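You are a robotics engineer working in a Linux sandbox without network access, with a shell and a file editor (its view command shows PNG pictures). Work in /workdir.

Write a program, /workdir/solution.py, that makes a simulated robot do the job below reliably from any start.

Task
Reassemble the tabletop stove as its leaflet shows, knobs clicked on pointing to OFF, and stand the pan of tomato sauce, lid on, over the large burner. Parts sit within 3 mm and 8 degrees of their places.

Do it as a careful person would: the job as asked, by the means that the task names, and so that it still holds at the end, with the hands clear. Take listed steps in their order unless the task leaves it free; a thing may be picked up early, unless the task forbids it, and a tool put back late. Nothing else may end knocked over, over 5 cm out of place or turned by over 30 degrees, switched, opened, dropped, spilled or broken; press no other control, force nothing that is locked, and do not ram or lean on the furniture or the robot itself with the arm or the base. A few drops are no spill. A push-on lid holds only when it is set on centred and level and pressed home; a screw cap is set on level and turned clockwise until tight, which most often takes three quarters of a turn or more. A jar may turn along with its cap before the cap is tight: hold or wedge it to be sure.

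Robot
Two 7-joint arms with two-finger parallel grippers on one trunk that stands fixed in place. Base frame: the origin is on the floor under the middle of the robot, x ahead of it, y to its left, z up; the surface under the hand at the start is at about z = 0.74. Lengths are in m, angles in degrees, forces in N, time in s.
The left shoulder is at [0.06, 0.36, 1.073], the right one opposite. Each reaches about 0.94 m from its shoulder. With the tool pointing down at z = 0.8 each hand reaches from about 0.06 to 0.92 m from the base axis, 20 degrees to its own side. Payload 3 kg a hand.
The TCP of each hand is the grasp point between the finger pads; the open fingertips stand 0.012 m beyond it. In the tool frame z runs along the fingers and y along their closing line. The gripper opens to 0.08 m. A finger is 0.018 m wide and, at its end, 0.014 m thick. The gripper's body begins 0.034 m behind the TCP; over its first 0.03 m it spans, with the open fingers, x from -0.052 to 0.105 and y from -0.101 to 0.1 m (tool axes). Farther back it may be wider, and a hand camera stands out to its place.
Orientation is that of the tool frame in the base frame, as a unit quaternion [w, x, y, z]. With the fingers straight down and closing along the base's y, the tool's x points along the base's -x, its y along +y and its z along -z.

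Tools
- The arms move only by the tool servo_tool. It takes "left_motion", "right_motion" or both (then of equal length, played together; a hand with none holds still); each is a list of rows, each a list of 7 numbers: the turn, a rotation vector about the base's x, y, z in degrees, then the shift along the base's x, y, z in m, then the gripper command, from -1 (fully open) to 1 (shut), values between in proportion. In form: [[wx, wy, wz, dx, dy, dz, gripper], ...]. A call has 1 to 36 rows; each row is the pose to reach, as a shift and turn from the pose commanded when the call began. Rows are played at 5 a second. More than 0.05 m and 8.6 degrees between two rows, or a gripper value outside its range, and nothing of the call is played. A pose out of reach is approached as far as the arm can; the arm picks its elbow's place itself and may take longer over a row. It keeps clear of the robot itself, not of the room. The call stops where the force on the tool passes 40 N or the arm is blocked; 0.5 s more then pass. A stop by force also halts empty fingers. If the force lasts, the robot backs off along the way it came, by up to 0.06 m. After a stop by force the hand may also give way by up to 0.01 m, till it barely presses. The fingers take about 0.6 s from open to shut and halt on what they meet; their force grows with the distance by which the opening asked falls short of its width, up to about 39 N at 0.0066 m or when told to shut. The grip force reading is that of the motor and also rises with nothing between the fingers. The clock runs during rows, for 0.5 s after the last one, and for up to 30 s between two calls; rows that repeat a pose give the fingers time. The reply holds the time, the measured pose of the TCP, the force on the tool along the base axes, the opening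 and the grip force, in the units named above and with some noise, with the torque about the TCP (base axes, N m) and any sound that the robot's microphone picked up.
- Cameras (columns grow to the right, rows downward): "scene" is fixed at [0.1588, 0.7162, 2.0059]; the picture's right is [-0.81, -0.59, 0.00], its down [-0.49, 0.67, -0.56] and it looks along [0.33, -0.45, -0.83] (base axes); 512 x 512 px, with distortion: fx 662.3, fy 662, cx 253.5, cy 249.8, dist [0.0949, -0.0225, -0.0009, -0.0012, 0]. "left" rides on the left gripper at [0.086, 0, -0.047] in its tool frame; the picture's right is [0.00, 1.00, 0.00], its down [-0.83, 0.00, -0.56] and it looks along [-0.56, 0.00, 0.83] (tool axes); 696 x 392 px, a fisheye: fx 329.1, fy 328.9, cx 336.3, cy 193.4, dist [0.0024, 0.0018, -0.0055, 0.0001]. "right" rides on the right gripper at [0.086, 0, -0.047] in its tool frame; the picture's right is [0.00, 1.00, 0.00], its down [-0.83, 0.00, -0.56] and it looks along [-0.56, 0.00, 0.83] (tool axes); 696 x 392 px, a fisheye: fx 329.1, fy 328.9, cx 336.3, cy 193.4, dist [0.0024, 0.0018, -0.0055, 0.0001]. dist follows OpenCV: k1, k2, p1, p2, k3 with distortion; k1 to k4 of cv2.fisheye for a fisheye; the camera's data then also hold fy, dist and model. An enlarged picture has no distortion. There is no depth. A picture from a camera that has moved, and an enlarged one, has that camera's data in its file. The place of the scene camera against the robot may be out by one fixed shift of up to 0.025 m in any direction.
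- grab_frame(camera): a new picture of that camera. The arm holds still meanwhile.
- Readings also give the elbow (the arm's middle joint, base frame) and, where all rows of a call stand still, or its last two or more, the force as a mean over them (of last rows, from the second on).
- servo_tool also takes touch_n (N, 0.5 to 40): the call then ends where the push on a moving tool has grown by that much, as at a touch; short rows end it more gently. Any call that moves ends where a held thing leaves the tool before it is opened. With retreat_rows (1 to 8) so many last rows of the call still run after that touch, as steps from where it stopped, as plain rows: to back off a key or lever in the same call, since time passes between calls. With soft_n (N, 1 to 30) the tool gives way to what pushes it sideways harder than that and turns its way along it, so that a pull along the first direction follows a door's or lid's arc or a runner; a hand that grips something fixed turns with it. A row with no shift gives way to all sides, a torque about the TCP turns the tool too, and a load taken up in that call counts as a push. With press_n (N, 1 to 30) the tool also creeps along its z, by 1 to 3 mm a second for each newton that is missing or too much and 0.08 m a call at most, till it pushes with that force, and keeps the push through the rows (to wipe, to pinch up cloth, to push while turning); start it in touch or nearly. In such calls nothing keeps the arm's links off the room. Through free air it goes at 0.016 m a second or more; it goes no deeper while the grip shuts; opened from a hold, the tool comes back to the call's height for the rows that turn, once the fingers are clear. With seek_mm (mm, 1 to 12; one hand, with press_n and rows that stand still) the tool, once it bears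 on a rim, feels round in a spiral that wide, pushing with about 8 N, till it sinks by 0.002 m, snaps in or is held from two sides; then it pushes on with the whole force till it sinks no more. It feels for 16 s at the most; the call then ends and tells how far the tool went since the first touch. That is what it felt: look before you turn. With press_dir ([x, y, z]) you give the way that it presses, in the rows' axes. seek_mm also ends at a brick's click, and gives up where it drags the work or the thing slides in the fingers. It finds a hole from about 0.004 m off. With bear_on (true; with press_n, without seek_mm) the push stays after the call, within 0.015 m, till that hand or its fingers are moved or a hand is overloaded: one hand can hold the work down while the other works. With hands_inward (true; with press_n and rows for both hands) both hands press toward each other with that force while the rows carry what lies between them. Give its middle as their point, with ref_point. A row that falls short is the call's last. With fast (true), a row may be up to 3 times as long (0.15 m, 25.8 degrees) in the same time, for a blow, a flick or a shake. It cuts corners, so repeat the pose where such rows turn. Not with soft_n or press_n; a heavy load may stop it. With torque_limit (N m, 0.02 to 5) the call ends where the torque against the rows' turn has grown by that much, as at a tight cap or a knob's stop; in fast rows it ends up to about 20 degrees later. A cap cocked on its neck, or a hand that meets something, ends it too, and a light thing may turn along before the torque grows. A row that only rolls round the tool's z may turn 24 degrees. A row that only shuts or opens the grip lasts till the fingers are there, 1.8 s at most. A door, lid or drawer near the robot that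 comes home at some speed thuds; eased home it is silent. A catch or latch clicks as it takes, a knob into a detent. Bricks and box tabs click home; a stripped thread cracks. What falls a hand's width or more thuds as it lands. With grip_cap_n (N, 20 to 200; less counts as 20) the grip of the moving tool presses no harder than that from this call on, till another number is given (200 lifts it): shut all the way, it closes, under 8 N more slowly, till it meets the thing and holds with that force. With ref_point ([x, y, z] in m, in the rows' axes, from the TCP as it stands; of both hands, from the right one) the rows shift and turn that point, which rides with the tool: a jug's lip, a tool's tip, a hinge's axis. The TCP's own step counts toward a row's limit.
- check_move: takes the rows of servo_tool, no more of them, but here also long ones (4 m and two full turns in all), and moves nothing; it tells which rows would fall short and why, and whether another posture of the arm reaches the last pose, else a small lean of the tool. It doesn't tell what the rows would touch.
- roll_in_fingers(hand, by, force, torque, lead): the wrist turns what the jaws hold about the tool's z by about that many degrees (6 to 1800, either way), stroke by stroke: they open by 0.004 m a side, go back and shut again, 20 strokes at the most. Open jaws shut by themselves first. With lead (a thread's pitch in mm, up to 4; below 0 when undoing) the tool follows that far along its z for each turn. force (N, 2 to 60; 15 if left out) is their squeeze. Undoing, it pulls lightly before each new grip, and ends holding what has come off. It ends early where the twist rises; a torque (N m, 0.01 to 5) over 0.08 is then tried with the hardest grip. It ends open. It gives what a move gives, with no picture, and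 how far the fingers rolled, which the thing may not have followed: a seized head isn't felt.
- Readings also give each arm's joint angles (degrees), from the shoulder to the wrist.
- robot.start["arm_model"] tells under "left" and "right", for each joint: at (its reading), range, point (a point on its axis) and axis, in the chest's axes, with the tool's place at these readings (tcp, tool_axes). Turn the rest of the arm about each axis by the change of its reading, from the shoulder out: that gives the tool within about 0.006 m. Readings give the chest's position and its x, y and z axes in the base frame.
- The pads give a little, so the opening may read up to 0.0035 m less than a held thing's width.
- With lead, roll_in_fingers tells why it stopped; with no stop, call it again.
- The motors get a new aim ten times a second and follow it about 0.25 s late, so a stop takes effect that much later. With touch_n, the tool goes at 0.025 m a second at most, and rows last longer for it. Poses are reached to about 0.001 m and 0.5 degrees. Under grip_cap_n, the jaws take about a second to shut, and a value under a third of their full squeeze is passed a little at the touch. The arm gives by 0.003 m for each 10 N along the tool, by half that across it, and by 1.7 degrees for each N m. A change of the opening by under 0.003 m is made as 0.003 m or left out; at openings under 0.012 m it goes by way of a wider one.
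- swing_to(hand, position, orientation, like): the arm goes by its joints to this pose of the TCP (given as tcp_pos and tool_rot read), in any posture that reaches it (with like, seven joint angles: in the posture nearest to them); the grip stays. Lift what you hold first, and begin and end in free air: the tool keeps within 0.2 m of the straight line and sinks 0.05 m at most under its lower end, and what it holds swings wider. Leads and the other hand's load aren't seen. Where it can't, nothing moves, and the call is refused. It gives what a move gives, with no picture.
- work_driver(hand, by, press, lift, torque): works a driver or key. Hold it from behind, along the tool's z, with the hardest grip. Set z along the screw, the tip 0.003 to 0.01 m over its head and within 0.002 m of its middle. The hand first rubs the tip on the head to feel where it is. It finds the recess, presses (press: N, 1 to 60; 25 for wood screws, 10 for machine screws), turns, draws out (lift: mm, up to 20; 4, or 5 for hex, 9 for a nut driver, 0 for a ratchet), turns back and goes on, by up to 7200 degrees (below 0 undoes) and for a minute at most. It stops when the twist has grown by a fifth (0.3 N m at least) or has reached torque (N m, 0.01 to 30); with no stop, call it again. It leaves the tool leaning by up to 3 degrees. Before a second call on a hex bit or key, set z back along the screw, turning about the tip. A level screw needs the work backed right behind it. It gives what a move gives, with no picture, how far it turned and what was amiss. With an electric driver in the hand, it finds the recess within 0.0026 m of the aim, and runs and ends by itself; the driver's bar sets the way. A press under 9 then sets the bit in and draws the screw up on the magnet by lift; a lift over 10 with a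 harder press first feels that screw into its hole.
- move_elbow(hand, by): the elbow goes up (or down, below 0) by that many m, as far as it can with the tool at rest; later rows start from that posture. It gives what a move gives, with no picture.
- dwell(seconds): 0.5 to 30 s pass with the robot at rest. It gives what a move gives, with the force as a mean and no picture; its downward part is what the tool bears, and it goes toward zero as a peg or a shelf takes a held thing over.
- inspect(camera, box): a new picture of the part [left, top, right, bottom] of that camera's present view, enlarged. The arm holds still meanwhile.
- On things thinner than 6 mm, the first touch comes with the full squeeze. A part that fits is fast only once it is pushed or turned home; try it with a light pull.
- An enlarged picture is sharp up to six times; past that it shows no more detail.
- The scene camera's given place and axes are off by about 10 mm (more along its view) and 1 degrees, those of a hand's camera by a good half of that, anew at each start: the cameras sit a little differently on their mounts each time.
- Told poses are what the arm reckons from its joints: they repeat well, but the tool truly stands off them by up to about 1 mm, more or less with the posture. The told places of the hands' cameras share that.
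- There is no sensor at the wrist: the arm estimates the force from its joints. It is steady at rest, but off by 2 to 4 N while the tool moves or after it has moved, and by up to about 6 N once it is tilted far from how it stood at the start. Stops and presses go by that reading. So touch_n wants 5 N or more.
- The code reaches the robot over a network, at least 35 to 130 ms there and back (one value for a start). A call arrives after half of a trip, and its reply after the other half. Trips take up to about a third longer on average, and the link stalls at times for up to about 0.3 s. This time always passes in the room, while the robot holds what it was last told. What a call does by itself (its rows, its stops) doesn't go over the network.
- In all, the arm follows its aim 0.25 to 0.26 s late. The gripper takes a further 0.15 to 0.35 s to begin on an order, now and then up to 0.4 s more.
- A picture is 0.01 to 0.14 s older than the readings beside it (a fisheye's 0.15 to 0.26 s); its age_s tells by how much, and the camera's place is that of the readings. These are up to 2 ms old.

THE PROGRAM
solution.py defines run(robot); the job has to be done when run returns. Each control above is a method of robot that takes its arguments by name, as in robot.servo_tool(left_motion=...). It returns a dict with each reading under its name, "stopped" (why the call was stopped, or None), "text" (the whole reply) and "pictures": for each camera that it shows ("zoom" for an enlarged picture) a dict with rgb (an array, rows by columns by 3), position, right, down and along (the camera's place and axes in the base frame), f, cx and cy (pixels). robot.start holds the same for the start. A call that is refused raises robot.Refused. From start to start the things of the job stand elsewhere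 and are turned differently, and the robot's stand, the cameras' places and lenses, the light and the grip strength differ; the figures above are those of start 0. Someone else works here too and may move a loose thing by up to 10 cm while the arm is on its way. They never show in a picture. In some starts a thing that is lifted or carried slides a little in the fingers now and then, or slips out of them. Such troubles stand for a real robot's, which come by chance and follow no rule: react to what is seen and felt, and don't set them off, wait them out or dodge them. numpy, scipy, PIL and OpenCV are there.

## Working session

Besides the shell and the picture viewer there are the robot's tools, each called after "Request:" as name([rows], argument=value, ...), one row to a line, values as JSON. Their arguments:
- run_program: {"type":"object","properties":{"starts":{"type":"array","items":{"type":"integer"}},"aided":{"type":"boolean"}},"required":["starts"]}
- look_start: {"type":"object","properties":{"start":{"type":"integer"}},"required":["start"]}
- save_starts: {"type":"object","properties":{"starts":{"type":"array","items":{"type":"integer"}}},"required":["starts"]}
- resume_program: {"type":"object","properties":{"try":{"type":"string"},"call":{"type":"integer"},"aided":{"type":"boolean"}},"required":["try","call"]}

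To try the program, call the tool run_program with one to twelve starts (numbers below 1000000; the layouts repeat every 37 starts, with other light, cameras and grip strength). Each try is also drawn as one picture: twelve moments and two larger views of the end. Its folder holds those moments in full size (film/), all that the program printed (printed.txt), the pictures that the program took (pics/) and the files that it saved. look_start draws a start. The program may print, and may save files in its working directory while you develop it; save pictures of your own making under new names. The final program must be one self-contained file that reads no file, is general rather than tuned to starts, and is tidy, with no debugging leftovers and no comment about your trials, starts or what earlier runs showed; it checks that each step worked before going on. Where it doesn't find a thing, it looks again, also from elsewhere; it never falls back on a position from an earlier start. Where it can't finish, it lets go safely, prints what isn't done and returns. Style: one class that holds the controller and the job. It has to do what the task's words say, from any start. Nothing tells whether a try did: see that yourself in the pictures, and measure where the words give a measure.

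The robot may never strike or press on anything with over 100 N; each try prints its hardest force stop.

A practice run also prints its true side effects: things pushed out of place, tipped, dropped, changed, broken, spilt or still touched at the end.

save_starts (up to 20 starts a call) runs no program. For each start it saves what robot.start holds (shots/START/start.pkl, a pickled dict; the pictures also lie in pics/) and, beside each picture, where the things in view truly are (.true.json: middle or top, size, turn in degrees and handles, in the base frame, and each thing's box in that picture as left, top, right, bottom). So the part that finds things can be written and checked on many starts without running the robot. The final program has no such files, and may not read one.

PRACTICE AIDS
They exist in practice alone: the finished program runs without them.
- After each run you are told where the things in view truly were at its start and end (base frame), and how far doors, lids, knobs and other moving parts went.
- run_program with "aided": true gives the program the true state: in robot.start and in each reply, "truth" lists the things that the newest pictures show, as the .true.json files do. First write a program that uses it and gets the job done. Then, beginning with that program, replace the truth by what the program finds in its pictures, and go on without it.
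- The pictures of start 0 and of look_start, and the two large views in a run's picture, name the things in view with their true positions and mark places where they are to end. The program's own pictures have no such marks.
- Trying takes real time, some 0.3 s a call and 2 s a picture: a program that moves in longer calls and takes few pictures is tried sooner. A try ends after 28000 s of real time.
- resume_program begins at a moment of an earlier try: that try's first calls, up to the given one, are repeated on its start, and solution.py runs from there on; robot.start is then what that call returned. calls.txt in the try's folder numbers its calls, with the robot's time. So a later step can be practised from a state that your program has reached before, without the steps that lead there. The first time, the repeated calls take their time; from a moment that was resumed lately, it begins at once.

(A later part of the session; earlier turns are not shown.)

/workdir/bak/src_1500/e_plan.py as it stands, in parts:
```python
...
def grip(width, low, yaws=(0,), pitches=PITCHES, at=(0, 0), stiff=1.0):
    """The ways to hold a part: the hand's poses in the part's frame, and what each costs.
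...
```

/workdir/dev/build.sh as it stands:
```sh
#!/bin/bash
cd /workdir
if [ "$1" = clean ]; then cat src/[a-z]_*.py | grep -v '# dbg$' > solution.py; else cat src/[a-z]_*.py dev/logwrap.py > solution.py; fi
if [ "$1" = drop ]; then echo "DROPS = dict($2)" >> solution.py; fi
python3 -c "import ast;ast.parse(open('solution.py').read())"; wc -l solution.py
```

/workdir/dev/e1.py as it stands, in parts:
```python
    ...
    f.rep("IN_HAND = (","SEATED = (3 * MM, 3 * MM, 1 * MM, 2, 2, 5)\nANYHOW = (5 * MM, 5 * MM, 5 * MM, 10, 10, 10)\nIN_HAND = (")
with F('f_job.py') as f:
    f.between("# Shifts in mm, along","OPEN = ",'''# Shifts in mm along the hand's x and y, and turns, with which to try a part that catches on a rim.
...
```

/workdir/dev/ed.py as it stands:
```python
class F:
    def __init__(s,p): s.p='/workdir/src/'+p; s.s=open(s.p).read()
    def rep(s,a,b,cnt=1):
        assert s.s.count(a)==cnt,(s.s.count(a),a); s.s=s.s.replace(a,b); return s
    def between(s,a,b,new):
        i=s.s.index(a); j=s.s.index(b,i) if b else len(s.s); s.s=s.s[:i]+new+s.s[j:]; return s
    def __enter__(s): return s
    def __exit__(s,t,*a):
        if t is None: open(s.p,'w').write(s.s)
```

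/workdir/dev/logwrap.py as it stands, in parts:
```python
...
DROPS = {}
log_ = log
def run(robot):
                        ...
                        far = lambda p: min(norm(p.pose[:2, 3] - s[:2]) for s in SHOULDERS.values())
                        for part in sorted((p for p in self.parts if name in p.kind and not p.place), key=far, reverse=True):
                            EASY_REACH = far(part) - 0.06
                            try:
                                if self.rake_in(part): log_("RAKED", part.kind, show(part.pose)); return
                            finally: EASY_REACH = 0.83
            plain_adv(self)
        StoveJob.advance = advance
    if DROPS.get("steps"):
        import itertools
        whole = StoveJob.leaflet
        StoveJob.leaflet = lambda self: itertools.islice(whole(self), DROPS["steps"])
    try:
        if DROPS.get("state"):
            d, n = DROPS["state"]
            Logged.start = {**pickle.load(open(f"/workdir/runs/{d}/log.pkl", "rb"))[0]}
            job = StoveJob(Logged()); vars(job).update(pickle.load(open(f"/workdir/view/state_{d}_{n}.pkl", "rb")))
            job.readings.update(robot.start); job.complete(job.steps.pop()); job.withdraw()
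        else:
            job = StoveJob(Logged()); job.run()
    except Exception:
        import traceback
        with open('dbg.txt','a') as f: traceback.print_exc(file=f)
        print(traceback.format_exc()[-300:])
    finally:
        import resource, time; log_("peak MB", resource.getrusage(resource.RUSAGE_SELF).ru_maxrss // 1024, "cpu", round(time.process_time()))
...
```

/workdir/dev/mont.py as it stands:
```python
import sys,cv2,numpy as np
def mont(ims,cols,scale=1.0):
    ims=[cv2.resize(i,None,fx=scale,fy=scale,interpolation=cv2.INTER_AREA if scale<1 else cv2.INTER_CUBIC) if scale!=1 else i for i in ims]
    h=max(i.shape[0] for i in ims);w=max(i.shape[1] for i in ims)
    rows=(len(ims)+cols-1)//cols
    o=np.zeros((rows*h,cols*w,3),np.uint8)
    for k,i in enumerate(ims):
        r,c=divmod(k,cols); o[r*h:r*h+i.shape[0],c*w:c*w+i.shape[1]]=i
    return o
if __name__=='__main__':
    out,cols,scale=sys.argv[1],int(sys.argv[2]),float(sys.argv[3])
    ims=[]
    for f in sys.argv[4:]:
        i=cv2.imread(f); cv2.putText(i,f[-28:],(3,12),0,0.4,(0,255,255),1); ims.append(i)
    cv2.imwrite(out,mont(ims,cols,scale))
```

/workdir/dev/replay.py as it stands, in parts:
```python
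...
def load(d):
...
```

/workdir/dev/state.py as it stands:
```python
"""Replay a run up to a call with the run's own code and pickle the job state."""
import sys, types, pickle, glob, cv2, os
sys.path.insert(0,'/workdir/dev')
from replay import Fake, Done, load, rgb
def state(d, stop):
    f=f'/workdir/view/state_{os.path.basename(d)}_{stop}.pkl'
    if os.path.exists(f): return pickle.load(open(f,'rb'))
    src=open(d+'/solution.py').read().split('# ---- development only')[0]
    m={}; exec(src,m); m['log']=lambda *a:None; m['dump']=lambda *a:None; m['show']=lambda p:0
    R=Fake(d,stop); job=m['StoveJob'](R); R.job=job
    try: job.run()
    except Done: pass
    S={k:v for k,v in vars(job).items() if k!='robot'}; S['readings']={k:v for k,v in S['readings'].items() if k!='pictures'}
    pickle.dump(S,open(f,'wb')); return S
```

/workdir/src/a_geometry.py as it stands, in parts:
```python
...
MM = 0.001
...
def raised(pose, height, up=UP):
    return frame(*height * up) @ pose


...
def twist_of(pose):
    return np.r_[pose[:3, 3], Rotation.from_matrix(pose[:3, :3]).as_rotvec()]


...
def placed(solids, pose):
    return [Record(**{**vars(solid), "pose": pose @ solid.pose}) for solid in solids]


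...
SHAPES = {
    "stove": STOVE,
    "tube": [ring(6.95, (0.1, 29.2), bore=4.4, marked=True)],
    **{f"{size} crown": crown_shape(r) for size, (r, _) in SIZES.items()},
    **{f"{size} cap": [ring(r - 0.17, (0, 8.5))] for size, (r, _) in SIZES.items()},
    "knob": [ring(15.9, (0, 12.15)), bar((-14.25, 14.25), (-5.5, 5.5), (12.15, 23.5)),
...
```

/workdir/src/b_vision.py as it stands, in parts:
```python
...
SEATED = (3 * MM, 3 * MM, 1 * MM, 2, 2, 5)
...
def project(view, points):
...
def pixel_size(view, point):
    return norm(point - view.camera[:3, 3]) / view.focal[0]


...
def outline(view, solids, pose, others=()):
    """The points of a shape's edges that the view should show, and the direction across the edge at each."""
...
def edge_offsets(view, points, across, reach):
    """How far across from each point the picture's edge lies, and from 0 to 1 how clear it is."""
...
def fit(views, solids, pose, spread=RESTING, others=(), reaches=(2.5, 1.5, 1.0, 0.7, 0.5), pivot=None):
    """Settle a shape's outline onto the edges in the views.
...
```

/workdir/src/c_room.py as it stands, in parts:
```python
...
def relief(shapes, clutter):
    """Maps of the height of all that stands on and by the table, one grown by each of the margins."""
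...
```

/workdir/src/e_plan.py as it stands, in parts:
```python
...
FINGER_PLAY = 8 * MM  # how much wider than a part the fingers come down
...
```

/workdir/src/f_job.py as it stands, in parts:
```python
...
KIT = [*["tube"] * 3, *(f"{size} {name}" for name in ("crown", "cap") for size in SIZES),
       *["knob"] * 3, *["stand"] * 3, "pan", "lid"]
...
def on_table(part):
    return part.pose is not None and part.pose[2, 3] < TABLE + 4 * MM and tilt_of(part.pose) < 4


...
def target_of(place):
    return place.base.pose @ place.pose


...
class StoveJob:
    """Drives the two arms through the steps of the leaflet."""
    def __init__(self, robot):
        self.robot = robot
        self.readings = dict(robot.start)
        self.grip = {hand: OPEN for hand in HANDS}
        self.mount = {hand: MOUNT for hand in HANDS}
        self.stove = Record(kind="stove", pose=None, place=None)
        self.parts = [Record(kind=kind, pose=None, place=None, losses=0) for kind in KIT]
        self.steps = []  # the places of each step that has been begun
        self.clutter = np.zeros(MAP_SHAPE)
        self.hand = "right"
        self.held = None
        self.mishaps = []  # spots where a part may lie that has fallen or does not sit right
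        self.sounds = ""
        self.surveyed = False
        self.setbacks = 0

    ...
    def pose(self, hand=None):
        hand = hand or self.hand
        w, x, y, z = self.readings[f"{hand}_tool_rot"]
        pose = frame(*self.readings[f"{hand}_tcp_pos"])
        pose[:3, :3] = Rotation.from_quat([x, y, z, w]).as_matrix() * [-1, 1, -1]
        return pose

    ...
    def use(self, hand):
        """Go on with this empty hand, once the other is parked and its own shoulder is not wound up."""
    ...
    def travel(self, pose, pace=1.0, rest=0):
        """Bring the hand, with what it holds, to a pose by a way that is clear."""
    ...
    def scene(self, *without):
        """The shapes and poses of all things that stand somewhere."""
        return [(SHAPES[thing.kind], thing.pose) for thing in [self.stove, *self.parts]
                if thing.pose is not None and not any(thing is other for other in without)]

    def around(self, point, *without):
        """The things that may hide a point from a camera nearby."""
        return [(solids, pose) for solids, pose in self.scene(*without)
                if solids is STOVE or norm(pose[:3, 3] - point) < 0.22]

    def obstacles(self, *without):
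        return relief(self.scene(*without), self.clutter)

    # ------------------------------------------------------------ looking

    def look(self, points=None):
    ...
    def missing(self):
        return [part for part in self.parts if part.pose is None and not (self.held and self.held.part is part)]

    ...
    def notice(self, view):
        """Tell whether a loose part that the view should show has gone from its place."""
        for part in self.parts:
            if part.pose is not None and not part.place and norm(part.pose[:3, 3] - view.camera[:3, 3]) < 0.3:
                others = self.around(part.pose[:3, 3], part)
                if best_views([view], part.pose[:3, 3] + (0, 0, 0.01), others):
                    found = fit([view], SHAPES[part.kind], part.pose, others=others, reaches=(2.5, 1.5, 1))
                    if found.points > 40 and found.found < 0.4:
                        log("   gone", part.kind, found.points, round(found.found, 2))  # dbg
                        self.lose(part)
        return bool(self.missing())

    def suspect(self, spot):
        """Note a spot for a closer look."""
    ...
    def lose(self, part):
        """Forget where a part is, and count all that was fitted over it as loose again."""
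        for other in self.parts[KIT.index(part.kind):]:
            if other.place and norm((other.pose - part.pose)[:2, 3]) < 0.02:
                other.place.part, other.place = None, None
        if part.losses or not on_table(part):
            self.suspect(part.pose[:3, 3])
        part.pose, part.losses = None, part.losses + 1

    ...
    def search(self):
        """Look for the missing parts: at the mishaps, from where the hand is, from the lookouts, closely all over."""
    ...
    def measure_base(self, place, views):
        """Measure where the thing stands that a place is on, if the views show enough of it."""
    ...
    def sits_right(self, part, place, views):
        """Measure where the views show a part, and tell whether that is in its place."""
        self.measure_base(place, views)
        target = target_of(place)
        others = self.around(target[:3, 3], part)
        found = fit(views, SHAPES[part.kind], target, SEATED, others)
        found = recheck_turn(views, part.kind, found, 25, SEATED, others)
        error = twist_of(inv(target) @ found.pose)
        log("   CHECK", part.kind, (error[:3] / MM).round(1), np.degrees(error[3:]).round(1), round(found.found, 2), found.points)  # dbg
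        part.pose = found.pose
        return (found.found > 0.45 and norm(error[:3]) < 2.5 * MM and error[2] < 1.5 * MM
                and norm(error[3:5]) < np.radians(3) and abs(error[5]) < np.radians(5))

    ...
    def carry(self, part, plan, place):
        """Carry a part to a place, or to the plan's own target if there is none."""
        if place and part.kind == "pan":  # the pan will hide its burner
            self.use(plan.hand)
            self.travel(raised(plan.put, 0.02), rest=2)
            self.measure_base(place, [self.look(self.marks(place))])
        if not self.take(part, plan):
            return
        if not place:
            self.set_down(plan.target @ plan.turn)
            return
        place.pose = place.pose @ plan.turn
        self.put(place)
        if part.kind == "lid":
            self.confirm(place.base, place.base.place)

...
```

```bash
cd /workdir/dev; cat > t_panchk2.py <<'EOF'
from lib import *
import lib
lib.log=lambda *a:None
class R: start={}; Refused=Exception
rows=[]
for f in sys.argv[1:]:
    S,views=pickle.load(open(f'/workdir/view/panchk_{f}.pkl','rb'))
    job=StoveJob(R); vars(job).update(S); pan=job.parts[KIT.index('pan')]
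    others=job.around(pan.pose[:3,3],pan)
    found=fit(views,SHAPES['pan'],pan.pose,SEATED,others); print(f,found.found,found.points)
    ims=[]
    for v in views:
        im=((v.rgb[...,::-1]/255.)**0.7*255).astype(np.uint8).copy()
        P,A=outline(v,SHAPES['pan'],found.pose,others); off,cl=edge_offsets(v,P,A,0.5*MM)
        q=cl*np.exp(-(off/max(0.1*MM,0.6*pixel_size(v,P.mean(0)))/3)**2)
        for p,c in zip(project(v,P),q): cv2.circle(im,tuple(int(round(x*8)) for x in p),10,(0,255,0) if c>0.4 else (255,0,255),-1,cv2.LINE_AA,3)
        ims.append(cv2.resize(im,(512,512)))
    rows.append(np.hstack(ims))
cv2.imwrite('/workdir/view/panchk.png',np.vstack(rows))
EOF
python3 t_panchk2.py 044_start314 044_start316
```

```text
044_start314 0.41431739917563953 759
044_start316 0.5834407167128 539
```

View /workdir/view/panchk.png

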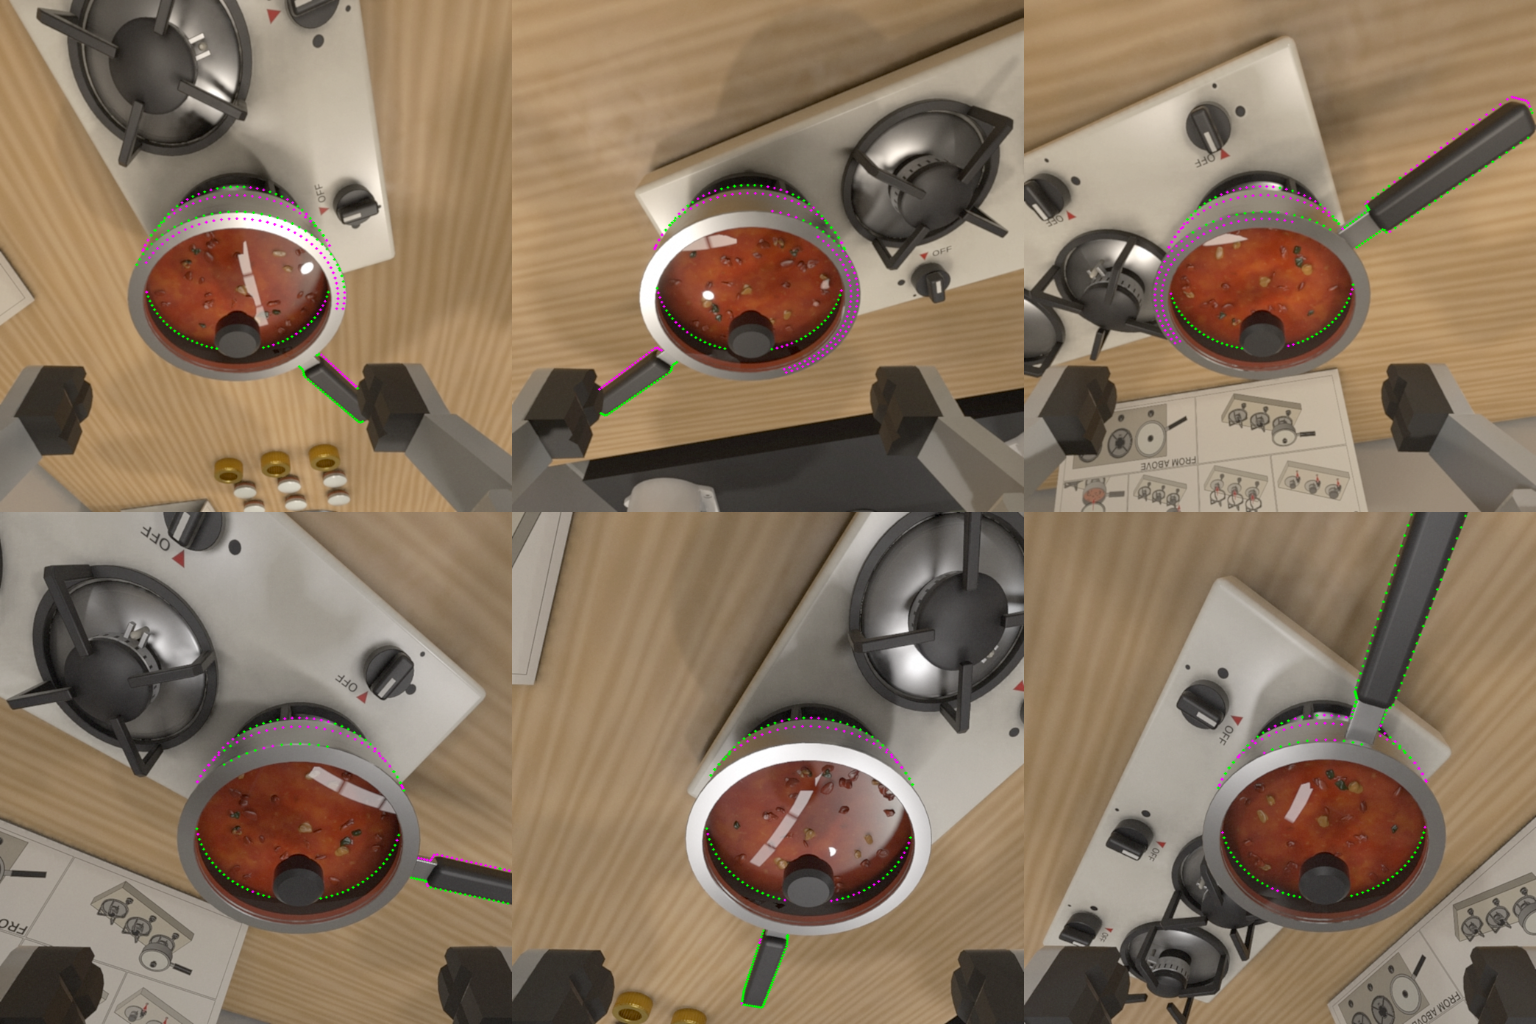

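```bash
cd /workdir; for d in runs/04[034]_start* runs/03[01]_start*; do [ -f $d/dbg.txt ] && grep -B1 "CHECK lid" $d/dbg.txt | grep base | tail -1 | sed "s/.*base/$(basename $d)/" ; done | awk '{print $(NF-1), $0}' | sort -n | cut -c1-110 | head -8; echo caps;  for d in runs/04[034]_start* runs/03[01]_start*; do [ -f $d/dbg.txt ] && grep -B1 "CHECK .* cap" $d/dbg.txt | grep base | sed "s/.*base/$(basename $d)/" ; done | awk '{print $(NF-1), $0}' | sort -n | cut -c1-110 | head -8; echo all; cat runs/04[034]_start*/dbg.txt | grep " base " | awk '$NF>=60{print $(NF-1), $0}' | sort -n | head -12
cd dev; cat > t_panchk3.py <<'EOF'
from lib import *
import lib
lib.log=lambda *a:None
class R: start={}; Refused=Exception
for f in sorted(glob.glob('/workdir/view/panchk_*.pkl')):
    S,views=pickle.load(open(f,'rb'))
    job=StoveJob(R); vars(job).update(S); pan=job.parts[KIT.index('pan')]; lid=job.parts[-1]
    job.measure_base(pan.place,views); target=target_of(pan.place)
    out=[]
    def rep(found): e=twist_of(inv(target)@found.pose); return f"{found.found:.2f} {found.points:4d} {((found.pose-target)[:3,3]/MM).round(1)} {np.degrees(e[3:]).round(1)}"
    out.append(rep(fit(views,SHAPES['pan'],target,SEATED,job.around(target[:3,3],pan))))
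    out.append(rep(fit(views,SHAPES['pan']+placed(SHAPES['lid'],inv(pan.pose)@lid.pose),target,SEATED,job.around(target[:3,3],pan,lid))))
    out.append(rep(fit(views,SHAPES['pan'],target,SEATED,[(SHAPES['lid'],raised(lid.pose,2*MM))]+job.around(target[:3,3],pan))))
    print(f[-16:-4],' | '.join(out))
EOF
python3 t_panchk3.py
```

```text
0.59 031_start259 [ 0.1 -0.3 -0.2] 0.59 135
0.59 043_start305 [-0.2  0.2 -0. ] 0.59 141
0.63 044_start311 [0.1 0.1 0.2] 0.63 159
0.63 044_start319 [-0.  -0.   0.3] 0.63 156
0.65 031_start260 [-0.1 -0.3 -0.4] 0.65 111
0.65 040_start281 [ 0.6  0.5 -1. ] 0.65 142
0.66 040_start280 [ 0.9 -0.7 -1.1] 0.66 122
0.66 043_start301 [-0.1 -0.  -0.2] 0.66 123
caps
0.46 043_start306 [ 0.3 -0.2 -0. ] 0.46 86
0.52 044_start319 [ 0.2  0.4 -0.1] 0.52 99
0.54 044_start311 [-0.5  0.2  0. ] 0.54 91
0.56 043_start305 [-0.2 -0.1 -0.4] 0.56 87
0.58 043_start308 [ 0.  -0.3 -0. ] 0.58 85
0.59 043_start304 [-0.2  0.  -0.2] 0.59 78
0.6 031_start255 [ 0.3 -0.1  0.1] 0.6 88
0.6 043_start309 [0.2 0.5 0. ] 0.6 90
all
0.4 [325]    base [-0.2  0.1  0. ] 0.4 93
0.46 [221]    base [ 0.3 -0.2 -0. ] 0.46 86
0.48 [422]    base [-0.9 -0.5  0.3] 0.48 98
0.52 [248]    base [ 0.2  0.4 -0.1] 0.52 99
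0.53 [234]    base [-0. -0.  0.] 0.53 421
0.54 [201]    base [-0.5  0.2  0. ] 0.54 91
0.54 [51]    base [-0.  -0.1  0. ] 0.54 459
0.55 [193]    base [-0.2  0.3  0.2] 0.55 229
0.56 [206]    base [0.1 0.  0.2] 0.56 213
0.56 [214]    base [-0.2 -0.1 -0.4] 0.56 87
0.58 [323]    base [ 0.  -0.3 -0. ] 0.58 85
0.58 [327]    base [ 0.1 -0.1 -0.3] 0.58 198
040_start279 0.52  548 [2.  0.  0.1] [0.2 0.3 0. ] | 0.64  761 [ 2.4 -0.8 -0.2] [0.2 0.  0.1] | 0.52  531 [1.9 0.1 0.3] [0.2 0.4 0. ]
040_start285 0.51  703 [ 0.7 -0.8  0. ] [0.8 0.2 0.4] | 0.67  796 [ 0.6 -0.9  0.1] [ 0.7 -0.   0.4] | 0.59  538 [ 1.  -0.9 -0.1] [ 0.9 -0.   0.5]
043_start299 0.52  660 [-0. -0.  0.] [ 0.4  0.3 -0.4] | 0.62  807 [-0.2  0.1  0.3] [ 0.1  0.2 -0.7] | 0.54  544 [-0.  -0.3 -0.4] [-0.2 -0.1 -0.7]
043_start300 0.54  610 [-0.1  0.7  0. ] [0.8 0.3 0.1] | 0.66  771 [-0.3  0.7  0.3] [ 0.4  0.3 -0.2] | 0.55  545 [ 0.   0.5 -0.2] [0.7 0.2 0. ]
043_start307 0.60  561 [-0.4  0.2 -0.6] [0.2 0.2 0.2] | 0.68  851 [-0.7  0.3 -0.2] [0.2 0.3 0.1] | 0.60  554 [-0.4  0.2 -0.7] [0.2 0.2 0.2]
044_start314 0.47  678 [0.7 0.1 0.9] [0.  0.2 0.4] | 0.62  772 [0.9 0.1 1. ] [0.2 0.2 0.4] | 0.51  532 [0.9 0.2 0.8] [0.4 0.2 0.5]
044_start316 0.58  541 [ 0.4 -0.2 -0.6] [ 0.4  0.3 -0.1] | 0.67  816 [ 0.  -0.4 -0.2] [ 0.4  0.4 -0.2] | 0.58  526 [ 0.4 -0.1 -0.5] [0.6 0.3 0. ]
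044_start318 0.52  645 [ 0.5  0.5 -0.4] [0.9 0.2 0.6] | 0.62  837 [0.2 0.4 0.1] [ 0.7 -0.1  0.4] | 0.55  544 [ 0.5  0.4 -0.5] [0.6 0.1 0.5]
```

```bash
cd /workdir; cat runs/04[034]_start*/dbg.txt runs/03[01]_start*/dbg.txt | python3 -c "
import sys,re,collections,numpy as np
L=sys.stdin.read().split('\n'); D=collections.defaultdict(list); kind=None
for i,l in enumerate(L):
    m=re.search(r'\] \d+s (.*?) \[',l)
    if m: kind=m.group(1).split()[-1]; n=0
    if ' base ' in l:
        v=[float(x) for x in re.findall(r'-?\d+\.?\d*',l.split('base')[1])]
        ctx='after' if 'CHECK' in L[i+1] else f'before{n}'; n+=1
        if 'CHECK pan' in L[i+1] and kind=='lid': ctx='final'
        D[kind,ctx].append(v)
for k,v in sorted(D.items()):
    v=np.array(v); u=v[v[:,4]>=60]; print(k,len(v),'points',np.percentile(v[:,4],[0,5,50,95]).round(),'used',len(u),'found',np.sort(u[:,3])[:4],'shift rms',np.sqrt((u[:,:2]**2).sum(1).mean()).round(2) if len(u) else '')
"
```

```text
('cap', 'after') 141 points [ 27.  32.  86. 102.] used 108 found [0.46 0.52 0.54 0.56] shift rms 0.33
('cap', 'before0') 141 points [139. 158. 226. 260.] used 141 found [0.55 0.56 0.57 0.59] shift rms 0.66
('crown', 'after') 142 points [127. 135. 150. 160.] used 142 found [0.57 0.69 0.69 0.7 ] shift rms 0.3
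('crown', 'before0') 143 points [189. 197. 223. 259.] used 143 found [0.67 0.7  0.72 0.74] shift rms 0.78
('crown', 'before1') 143 points [342. 367. 417. 481.] used 143 found [0.53 0.59 0.61 0.63] shift rms 0.17
('knob', 'after') 141 points [25. 33. 40. 40.] used 0 found [] shift rms 
('knob', 'before0') 141 points [ 63.  91. 100. 100.] used 141 found [0.68 0.68 0.69 0.69] shift rms 0.75
('knob', 'before1') 141 points [104. 127. 149. 172.] used 141 found [0.59 0.59 0.63 0.64] shift rms 0.16
('lid', 'after') 47 points [ 97.  98. 129. 161.] used 47 found [0.59 0.59 0.63 0.63] shift rms 0.51
('lid', 'before0') 47 points [211. 229. 278. 310.] used 47 found [0.69 0.71 0.72 0.72] shift rms 0.58
('lid', 'final') 47 points [0. 0. 0. 0.] used 0 found [] shift rms 
('pan', 'after') 47 points [0. 0. 0. 0.] used 0 found [] shift rms 
('pan', 'before0') 48 points [ 83.  90. 111. 127.] used 48 found [0.48 0.76 0.77 0.78] shift rms 0.79
('pan', 'before1') 47 points [0. 0. 0. 0.] used 0 found [] shift rms 
('pan', 'before2') 47 points [0. 0. 0. 0.] used 0 found [] shift rms 
('stand', 'after') 141 points [ 55.  64. 106. 115.] used 139 found [0.6  0.63 0.65 0.65] shift rms 0.29
('stand', 'before0') 141 points [ 56.  58.  96. 120.] used 127 found [0.4  0.43 0.62 0.62] shift rms 0.96
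('stand', 'before1') 141 points [119. 122. 198. 220.] used 141 found [0.58 0.6  0.61 0.64] shift rms 0.3
('tube', 'after') 142 points [217. 226. 260. 290.] used 142 found [0.63 0.65 0.67 0.67] shift rms 0.26
('tube', 'before0') 142 points [174. 196. 253. 305.] used 142 found [0.67 0.69 0.71 0.72] shift rms 0.59
('tube', 'before1') 142 points [320. 354. 444. 559.] used 142 found [0.54 0.61 0.63 0.64] shift rms 0.15
```

```bash
cd /workdir; python3 - <<'EOF'
import sys; sys.path.insert(0,'dev')
from ed import F
with F('f_job.py') as f:
    f.rep('''        return (found.found > 0.45 and norm(error[:3]) < 2.5 * MM and error[2] < 1.5 * MM
''','''        enough = 0.35 if part.kind == "pan" else 0.45  # the lid hides the pan's clearest edges
        return (found.found > enough and norm(error[:3]) < 2.5 * MM and error[2] < 1.5 * MM
''')
s=open('dev/logwrap.py').read()
if 'doubt' not in s:
    s=s.replace('''    if DROPS.get("steps"):''','''    if DROPS.get("doubt"):
        plain_sits, doubted = StoveJob.sits_right, []
        def sits_right(self, part, place, views):
            ok = plain_sits(self, part, place, views)
            if part.kind == DROPS["doubt"] and len(views) == 3 and not doubted: doubted.append(1); log_("DOUBT"); return False
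            return ok
        StoveJob.sits_right = sits_right
    if DROPS.get("steps"):''')
    open('dev/logwrap.py','w').write(s)
EOF
grep -n "s lid\|CHECK pan" runs/044_start314/dbg.txt | cut -c1-120; N=$(grep "s lid" runs/044_start314/dbg.txt | head -1 | awk -F'[][]' '{print $2}'); echo $N; cd dev; time python3 -c "
from state import state
S=state('/workdir/runs/044_start314',$N); print([ [p.kind for p in s] for s in S['steps']][-2:], S['held'])"; cd ..; dev/build.sh drop "state=('044_start314',$N),doubt='pan'"
```

```text
234:[410]    CHECK pan [-0.5 -0.4  0.3] [0.2 0.2 0.6] 0.79 333
235:[410] 774s lid [ 677.7 -449.8  740.     0.     0. ] -> place right [80. -0.  0.] [ 0.613  0.041  0.917 76.694  0.233
247:[435]    CHECK pan [-0.2 -0.7  0.9] [0.  0.2 0.4] 0.47 678
410
[['pan'], ['lid']] None
1963 solution.py
real	1m41.115s
user	1m39.356s
sys	0m1.486s
```

Request:
resume_program(try="044_start314", call=410)

```text
start 314: the program ran to its end; ended at 5139 s after 1604 calls; force stops 0; side effects: none; picture: runs/045_start314/film.png
truly, at the start (base frame, m): tabletop stove middle [0.6, -0.106, 0.779], turned -84.0 degrees; mixer tube middle [0.826, 0.051, 0.755], turned -111.0 degrees; large burner crown middle [0.675, 0.386, 0.749], turned -72.0 degrees; large flame cap middle [0.792, -0.109, 0.745], turned -114.0 degrees; pan stand middle [0.556, 0.218, 0.766], turned -86.0 degrees; mixer tube middle [0.831, -0.032, 0.755], turned -100.0 degrees; medium burner crown middle [0.879, 0.331, 0.749], turned -116.0 degrees; medium flame cap middle [0.809, -0.239, 0.745], turned -106.0 degrees; pan stand middle [0.716, 0.216, 0.766], turned -85.0 degrees; mixer tube middle [0.767, 0.03, 0.755], turned -120.0 degrees; small burner crown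 middle [0.789, 0.352, 0.749], turned -36.0 degrees; small flame cap middle [0.821, -0.329, 0.745], turned -87.0 degrees; pan stand middle [0.506, 0.376, 0.766], turned -89.0 degrees; small sauce pan middle [0.822, -0.505, 0.762], turned -90.0 degrees; pan lid middle [0.677, -0.45, 0.759], turned -90.0 degrees; control knob middle [0.497, -0.411, 0.752], turned -53.0 degrees
truly, at the end (base frame, m): tabletop stove middle [0.6, -0.106, 0.779], turned -84.0 degrees; large burner crown middle [0.607, 0.041, 0.815], turned -84.0 degrees; large flame cap middle [0.611, 0.041, 0.826], turned -118.0 degrees; pan stand middle [0.643, -0.247, 0.816], turned -84.0 degrees; medium burner crown middle [0.623, -0.103, 0.815], turned -83.0 degrees; medium flame cap middle [0.628, -0.103, 0.826], turned -89.0 degrees; pan stand middle [0.612, 0.041, 0.816], turned -84.0 degrees; small burner crown middle [0.639, -0.247, 0.815], turned -84.0 degrees; small flame cap middle [0.644, -0.247, 0.826], turned -90.0 degrees; pan stand middle [0.628, -0.103, 0.816], turned -84.0 degrees; small sauce pan middle [0.588, 0.09, 0.864], turned 117.0 degrees; pan lid middle [0.613, 0.042, 0.9], turned -93.0 degrees; control knob middle [0.51, 0.03, 0.805], turned -84.0 degrees; control knob middle [0.542, -0.258, 0.805], turned -84.0 degrees; control knob middle [0.526, -0.114, 0.805], turned -84.0 degrees; jar lid middle [0.57, 0.603, 0.747], turned -90.0 degrees
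Setback: the pan does not sit right.
Setback: something has been moved.
Setback: something has been moved.
Setback: something has been moved.
Setback: something has been moved.
Setback: something has been moved.
Setback: something has been moved.
Setback: something has been moved.
Setback: something has been moved.
Setback: something has been moved.
Setback: something has been moved.
Setback: something has been moved.
Setback: something has been moved.
Setback: something has been moved.
Setback: something has been moved.
Setback: something has been moved.
Setback: something has been moved.
Setback: something has been moved.
Setback: something has been moved.
Setback: something has been moved.
```

```bash
cd /workdir; head -60 runs/045_start314/dbg.txt | cut -c1-150; tail -5 runs/045_start314/dbg.txt | cut -c1-150; cat runs/045_start314/printed.txt | tail -3
```

```text
[0] 774s lid [ 677.7 -449.8  740.     0.     0. ] -> place right [80. -0.  0.] [ 0.613  0.041  0.917 76.694  0.233 -0.011] 0.9
[3]    above [ 675.7 -449.6  740.4    0.     0. ] 0.74 277 
[4]    short -0.1 off [0.1 0.6] push -0.8
[5]    close [ 675.5 -449.4  740.4   -0.     0.2] 0.83 197 off [-0.5  0.2  0.1]
[6]    gap 0.0271 of 0.0275
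[10]    hold [-0.1  0.  -0.1] [ 0.1  0.  -0. ] 0.8 176
[10]    base [ 0.6  0.9 -0.4] 0.69 285
[12]    hold [ 0.3 -0.  -0.1] [-0.   0.1  0. ] 0.79 176
[14]    short -0.2 off [-0.1  0.8] push 2.7
[18]    base [-0.1  0.4  0.1] 0.71 151
[18]    CHECK lid [-0.1  0.7 -0.5] [ 0.6 -0.1  0. ] 0.82 277
[25]    base [ 0. -0.  0.] 0.0 0
[25]    CHECK pan [ 0.5 -1.   0.5] [0.6 0.3 0.7] 0.5 631
[25] DOUBT
[25] TROUBLE the pan does not sit right
[31] located pan [543.5 158.5 939.5 -61.3 130.5] 0.38
[54] located pan [613.3  40.9 840.6 120.5   1.8] 0.45
[60] located pan [613.   41.4 841.4 -99.8   1.2] 0.49
[66] located pan [807.8 136.7 779.  -88.5  42.7] 0.24
[74] located pan [ 841.3 -239.4  801.2  -90.7   88.6] 0.22
[82] located pan [535.6 223.2 831.8 -95.8  30.1] 0.23
[90] located pan [ 525.9 -197.3  854.3  -83.8   89.9] 0.21
[96] located pan [ 872.6 -411.3  902.9  107.9   94. ] 0.2
[103] located pan [ 643.3 -411.8  815.7  163.5   51.3] 0.23
[103] clear lid [612.9  43.2 880.9  -3.5   0.3] 0.6
[103] 1037s lid [612.9  43.2 880.9  -3.5   0.3] -> away right [77.  4.  0.] [ 0.52   0.201  0.776 80.     4.     0.   ] 0.6
[105] TROUBLE something has been moved
[112] located pan [612.8  42.5 842.2 116.8   0.8] 0.46
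[135] located pan [612.8  41.7 842.3 117.    0.4] 0.5
[141] located pan [ 512.7  161.5  831.3 -108.5   41.2] 0.23
[147] located pan [612.5  40.6 841.7 -71.1   0.5] 0.44
[155] located pan [ 391.  -173.5  806.6  167.9   30.1] 0.23
[163] located pan [807.9 142.6 779.9 -75.3  42.7] 0.22
[171] located pan [ 707.2 -229.6  848.1  -66.6   95.8] 0.23
[177] located pan [ 576.8 -391.2  827.2   18.9   70. ] 0.22
[183] located pan [ 651.6 -392.4  813.1   65.1   36.7] 0.2
[183] clear lid [612.9  43.2 880.9  -3.5   0.3] 0.6
[183] 1246s lid [612.9  43.2 880.9  -3.5   0.3] -> away right [77.  4.  0.] [ 0.52   0.201  0.776 80.     4.     0.   ] 0.6
[185] TROUBLE something has been moved
[192] located pan [613.1  42.3 841.7 116.    1.2] 0.41
[194] unwind [-42.6, -22.2, 65.4, 126.1, 22.9, 64.9, 11.4]
[195]     to [3.7, -9.3, 23.8, 127.0, 4.8, 61.0, 25.3]
[220] located pan [612.   39.3 841.9 -96.1   3.4] 0.38
[222] unwind [-43.1, -37.3, 45.6, 141.9, 28.1, 68.7, -15.4]
[223]     to [4.1, -25.6, 3.8, 143.4, 2.6, 62.2, 6.0]
[229] located pan [612.9  40.9 841.6 116.8   0.5] 0.59
[235] located pan [855.1 173.3 834.  -86.6 135.6] 0.25
[242] located pan [ 833.4 -182.2  809.8  126.    84. ] 0.19
[250] located pan [556.5 158.9 821.8 -75.8 144.2] 0.21
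[258] located pan [ 466.7 -266.1  847.3  -84.1   89.9] 0.24
[264] located pan [ 868.9 -409.6  902.7  104.4   95.1] 0.22
[271] located pan [ 643.4 -467.1  788.6   10.6   48.4] 0.21
[271] clear lid [612.9  43.2 880.9  -3.5   0.3] 0.6
[271] 1494s lid [612.9  43.2 880.9  -3.5   0.3] -> away right [77.  4.  0.] [ 0.52   0.201  0.776 80.     4.     0.   ] 0.6
[273] TROUBLE something has been moved
[280] located pan [612.7  42.7 842.3 116.8   0.8] 0.46
[303] located pan [613.4  40.4 839.6 115.7   2.4] 0.42
[309] located pan [613.2  41.  841.6 117.2   1. ] 0.6
[315] located pan [807.4 139.5 779.5 -88.5  43.1] 0.24
[323] located pan [ 852.  -188.2  814.9   27.2  127.8] 0.2
[1601] located pan [ 648.9 -386.3  809.4   66.3   36.1] 0.2
[1601] clear lid [612.9  43.2 880.9  -3.5   0.3] 0.6
[1601] 5124s lid [612.9  43.2 880.9  -3.5   0.3] -> away right [77.  4.  0.] [ 0.52   0.201  0.776 80.     4.     0.   ] 0.6
[1603] TROUBLE something has been moved
[1604] peak MB 539 cpu 1083
Setback: something has been moved.
Setback: something has been moved.
Setback: something has been moved.
```

```bash
cd /workdir; python3 - <<'EOF'
import sys; sys.path.insert(0,'dev')
from ed import F
with F('f_job.py') as f:
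    f.rep('Record(kind=kind, pose=None, place=None, losses=0)','Record(kind=kind, pose=None, place=None, lost_at=None)')
    f.rep('''    def obstacles(self, *without):
        return relief(self.scene(*without), self.clutter)
''','''    def obstacles(self, *without):
        """Maps of what to keep clear of. A part that is lost may still be where it was last seen."""
        lost = [(SHAPES[part.kind], part.lost_at) for part in self.missing() if part.lost_at is not None]
        return relief(self.scene(*without) + lost, self.clutter)
''')
    f.rep('''        """Tell whether a loose part that the view should show has gone from its place."""
''','''        """Tell whether a loose part that the view should show has gone from its place."""
        missed_before = len(self.missing())
''')
    f.rep('''        return bool(self.missing())

    def suspect''','''        return len(self.missing()) > missed_before

    def suspect''')
    f.rep('if part.losses or not on_table(part):','if part.lost_at is not None or not on_table(part):')
    f.rep('part.pose, part.losses = None, part.losses + 1','part.pose, part.lost_at = None, part.pose')
    f.rep('''            self.use(plan.hand)
            self.travel(raised(plan.put, 0.02), rest=2)
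''','''            self.use(plan.hand)
            self.grip[self.hand] = plan.width + FINGER_PLAY
            self.travel(raised(plan.put, 0.02), rest=2)
''')
s=open('dev/logwrap.py').read()
s=s.replace('''            job.readings.update(robot.start); job.complete''','''            for p in job.parts: vars(p).setdefault("lost_at", None)
            job.readings.update(robot.start); job.complete''')
s=s.replace('''    if DROPS.get("steps"):''','''    if DROPS.get("tries"): globals()["TRIES"] = DROPS["tries"]
    if DROPS.get("steps"):''')
open('dev/logwrap.py','w').write(s)
EOF
grep -n "losses" src/*.py; dev/build.sh drop "state=('044_start314',410),doubt='pan',tries=6"
```

```text
1969 solution.py
```

Request:
resume_program(try="044_start314", call=410)

```text
start 314: the program ran to its end; ended at 1160 s after 174 calls; force stops 0; side effects: none; picture: runs/046_start314/film.png
truly, at the start (base frame, m): tabletop stove middle [0.6, -0.106, 0.779], turned -84.0 degrees; mixer tube middle [0.826, 0.051, 0.755], turned -111.0 degrees; large burner crown middle [0.675, 0.386, 0.749], turned -72.0 degrees; large flame cap middle [0.792, -0.109, 0.745], turned -114.0 degrees; pan stand middle [0.556, 0.218, 0.766], turned -86.0 degrees; mixer tube middle [0.831, -0.032, 0.755], turned -100.0 degrees; medium burner crown middle [0.879, 0.331, 0.749], turned -116.0 degrees; medium flame cap middle [0.809, -0.239, 0.745], turned -106.0 degrees; pan stand middle [0.716, 0.216, 0.766], turned -85.0 degrees; mixer tube middle [0.767, 0.03, 0.755], turned -120.0 degrees; small burner crown middle [0.789, 0.352, 0.749], turned -36.0 degrees; small flame cap middle [0.821, -0.329, 0.745], turned -87.0 degrees; pan stand middle [0.506, 0.376, 0.766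], turned -89.0 degrees; small sauce pan middle [0.822, -0.505, 0.762], turned -90.0 degrees; pan lid middle [0.677, -0.45, 0.759], turned -90.0 degrees; control knob middle [0.497, -0.411, 0.752], turned -53.0 degrees
truly, at the end (base frame, m): tabletop stove middle [0.6, -0.106, 0.779], turned -84.0 degrees; large burner crown middle [0.607, 0.041, 0.815], turned -84.0 degrees; large flame cap middle [0.611, 0.041, 0.826], turned -118.0 degrees; pan stand middle [0.643, -0.247, 0.816], turned -84.0 degrees; medium burner crown middle [0.623, -0.103, 0.815], turned -83.0 degrees; medium flame cap middle [0.628, -0.103, 0.826], turned -89.0 degrees; pan stand middle [0.612, 0.041, 0.816], turned -84.0 degrees; small burner crown middle [0.639, -0.247, 0.815], turned -84.0 degrees; small flame cap middle [0.644, -0.247, 0.826], turned -90.0 degrees; pan stand middle [0.628, -0.103, 0.816], turned -84.0 degrees; small sauce pan middle [0.589, 0.09, 0.864], turned 116.0 degrees; pan lid middle [0.613, 0.041, 0.9], turned -94.0 degrees; control knob middle [0.51, 0.03, 0.805], turned -84.0 degrees; control knob middle [0.542, -0.258, 0.805], turned -84.0 degrees; control knob middle [0.526, -0.114, 0.805], turned -84.0 degrees; jar lid middle [0.57, 0.603, 0.747], turned -90.0 degrees
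Setback: the pan does not sit right.
```

```bash
cd /workdir && cat dev/build.sh && tail -40 runs/046_start314/dbg.txt
```

```text
#!/bin/bash
cd /workdir
if [ "$1" = clean ]; then cat src/[a-z]_*.py | grep -v '# dbg$' > solution.py; else cat src/[a-z]_*.py dev/logwrap.py > solution.py; fi
if [ "$1" = drop ]; then echo "DROPS = dict($2)" >> solution.py; fi
python3 -c "import ast;ast.parse(open('solution.py').read())"; wc -l solution.py
[113]    hold [-0.4  0.1 -0.1] [-0.  -0.3  0. ] 0.84 190
[115]    short 0.3 off [ 0.2 -0.5] push 2.5
[126] located pan [612.5  41.  842.1 116.9   0.1] 0.71
[126]    still pan False [-0.  0.  0.] 0.0 0.71 1134
[126]    still stand True [0.1 0.2 0.2] 0.2 0.85 545
[126]    still stand True [-0.7 -0.1  0.6] 0.5 0.9 242
[126]    still knob True [-0.6 -0.5  1.7] 0.4 0.93 250
[126]    still medium cap True [-0.2  0.1  0.6] 0.3 0.91 112
[126]    still large cap True [0. 0. 0.] 0.0 0.0 0
[126]    still medium crown True [-0.2  0.1  0.5] 2.7 0.88 162
[126]    still large crown True [0. 0. 0.] 0.0 0.0 0
[126]    still tube True [0. 0. 0.] 0.0 0.0 0
[126]    still tube True [0. 0. 0.] 0.0 0.0 0
[126] 1069s pan [612.5  41.  842.1 116.9   0.1] -> place right [117.  33.   0.] [  0.569   0.13    0.873 116.057  33.001  -0.022] 0.4
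[130]    base [ 0. -0.  0.] 0.0 0
[133]    above [612.4  41.2 841.6 116.5   0.1] 0.76 276 
[134]    short 0.1 off [0.2 0.4] push 3.2
[135]    close [612.2  41.8 842.1 116.5   0.1] 0.69 167 off [0.2 0.2 0.5]
[136]    gap 0.0198 of 0.02
[139]    hold [ 0.8  0.  -0.5] [0.1 0.9 0.1] 0.79 166
[139]    base [ 0. -0.  0.] 0.0 0
[141]    hold [ 0.1  0.  -0.1] [0.  0.1 0. ] 0.8 166
[141]    base [ 0. -0.  0.] 0.0 0
[143]    short 0.1 off [0.3 0.5] push 3.2
[148]    base [ 0. -0.  0.] 0.0 0
[148]    CHECK pan [-0.3 -0.1  0. ] [0.1 0.1 0.3] 0.78 326
[148] 1110s lid [640.1 219.4 740.    0.    0. ] -> place left [-120.   -0.    0.] [   0.612    0.041    0.916 -123.648   -0.151    0.012] 0.6
[151]    above [640.  219.4 739.9  -0.    0. ] 0.79 279 
[152]    short 0.3 off [0.3 0.1] push -0.7
[153]    close [640.  219.5 740.3  -0.    0.2] 0.8 197 off [ 0.  -0.2  0.1]
[154]    gap 0.0271 of 0.0275
[158]    hold [ 0.  -0.2  0.1] [ 0.1 -0.1 -0. ] 0.84 169
[158]    base [ 0.1 -0.4  0.6] 0.8 320
[160]    hold [ 0.  0. -0.] [-0.  -0.1  0. ] 0.85 157
[162]    short -0.5 off [0.1 0.2] push 0.5
[166]    base [-0.6  0.1 -0.7] 0.75 157
[166]    CHECK lid [ 0.7  0.2 -0.3] [-0.1  0.1 -0. ] 0.87 280
[173]    base [ 0. -0.  0.] 0.0 0
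[173]    CHECK pan [-0.7  0.   0.1] [ 0.  -0.2  0.2] 0.59 543
[174] peak MB 522 cpu 69
```

```bash
cd /workdir && dev/build.sh clean; wc -l solution.py; grep -nE '(^|[^.a-z_])log\(|dump\(|show\(|dbg|open\(|pickle' solution.py; awk 'length>120' solution.py | wc -l; diff bak/v11_clean.py solution.py
```

```text
1827 solution.py
1827 solution.py
0
1078c1078
<         self.parts = [Record(kind=kind, pose=None, place=None, losses=0) for kind in KIT]
---
>         self.parts = [Record(kind=kind, pose=None, place=None, lost_at=None) for kind in KIT]
1201c1201,1203
<         return relief(self.scene(*without), self.clutter)
---
>         """Maps of what to keep clear of. A part that is lost may still be where it was last seen."""
>         lost = [(SHAPES[part.kind], part.lost_at) for part in self.missing() if part.lost_at is not None]
>         return relief(self.scene(*without) + lost, self.clutter)
1313a1316
>         missed_before = len(self.missing())
1321c1324
<         return bool(self.missing())
---
>         return len(self.missing()) > missed_before
1333c1336
<         if part.losses or not on_table(part):
---
>         if part.lost_at is not None or not on_table(part):
1335c1338
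<         part.pose, part.losses = None, part.losses + 1
---
>         part.pose, part.lost_at = None, part.pose
1565c1568,1569
<         return (found.found > 0.45 and norm(error[:3]) < 2.5 * MM and error[2] < 1.5 * MM
---
>         enough = 0.35 if part.kind == "pan" else 0.45  # the lid hides the pan's clearest edges
>         return (found.found > enough and norm(error[:3]) < 2.5 * MM and error[2] < 1.5 * MM
1741a1746
>             self.grip[self.hand] = plan.width + FINGER_PLAY
```

```bash
cd /workdir && cp solution.py bak/v12_clean.py && rm -rf bak/v12_src && cp -r src bak/v12_src
```

```text
(no output)
```

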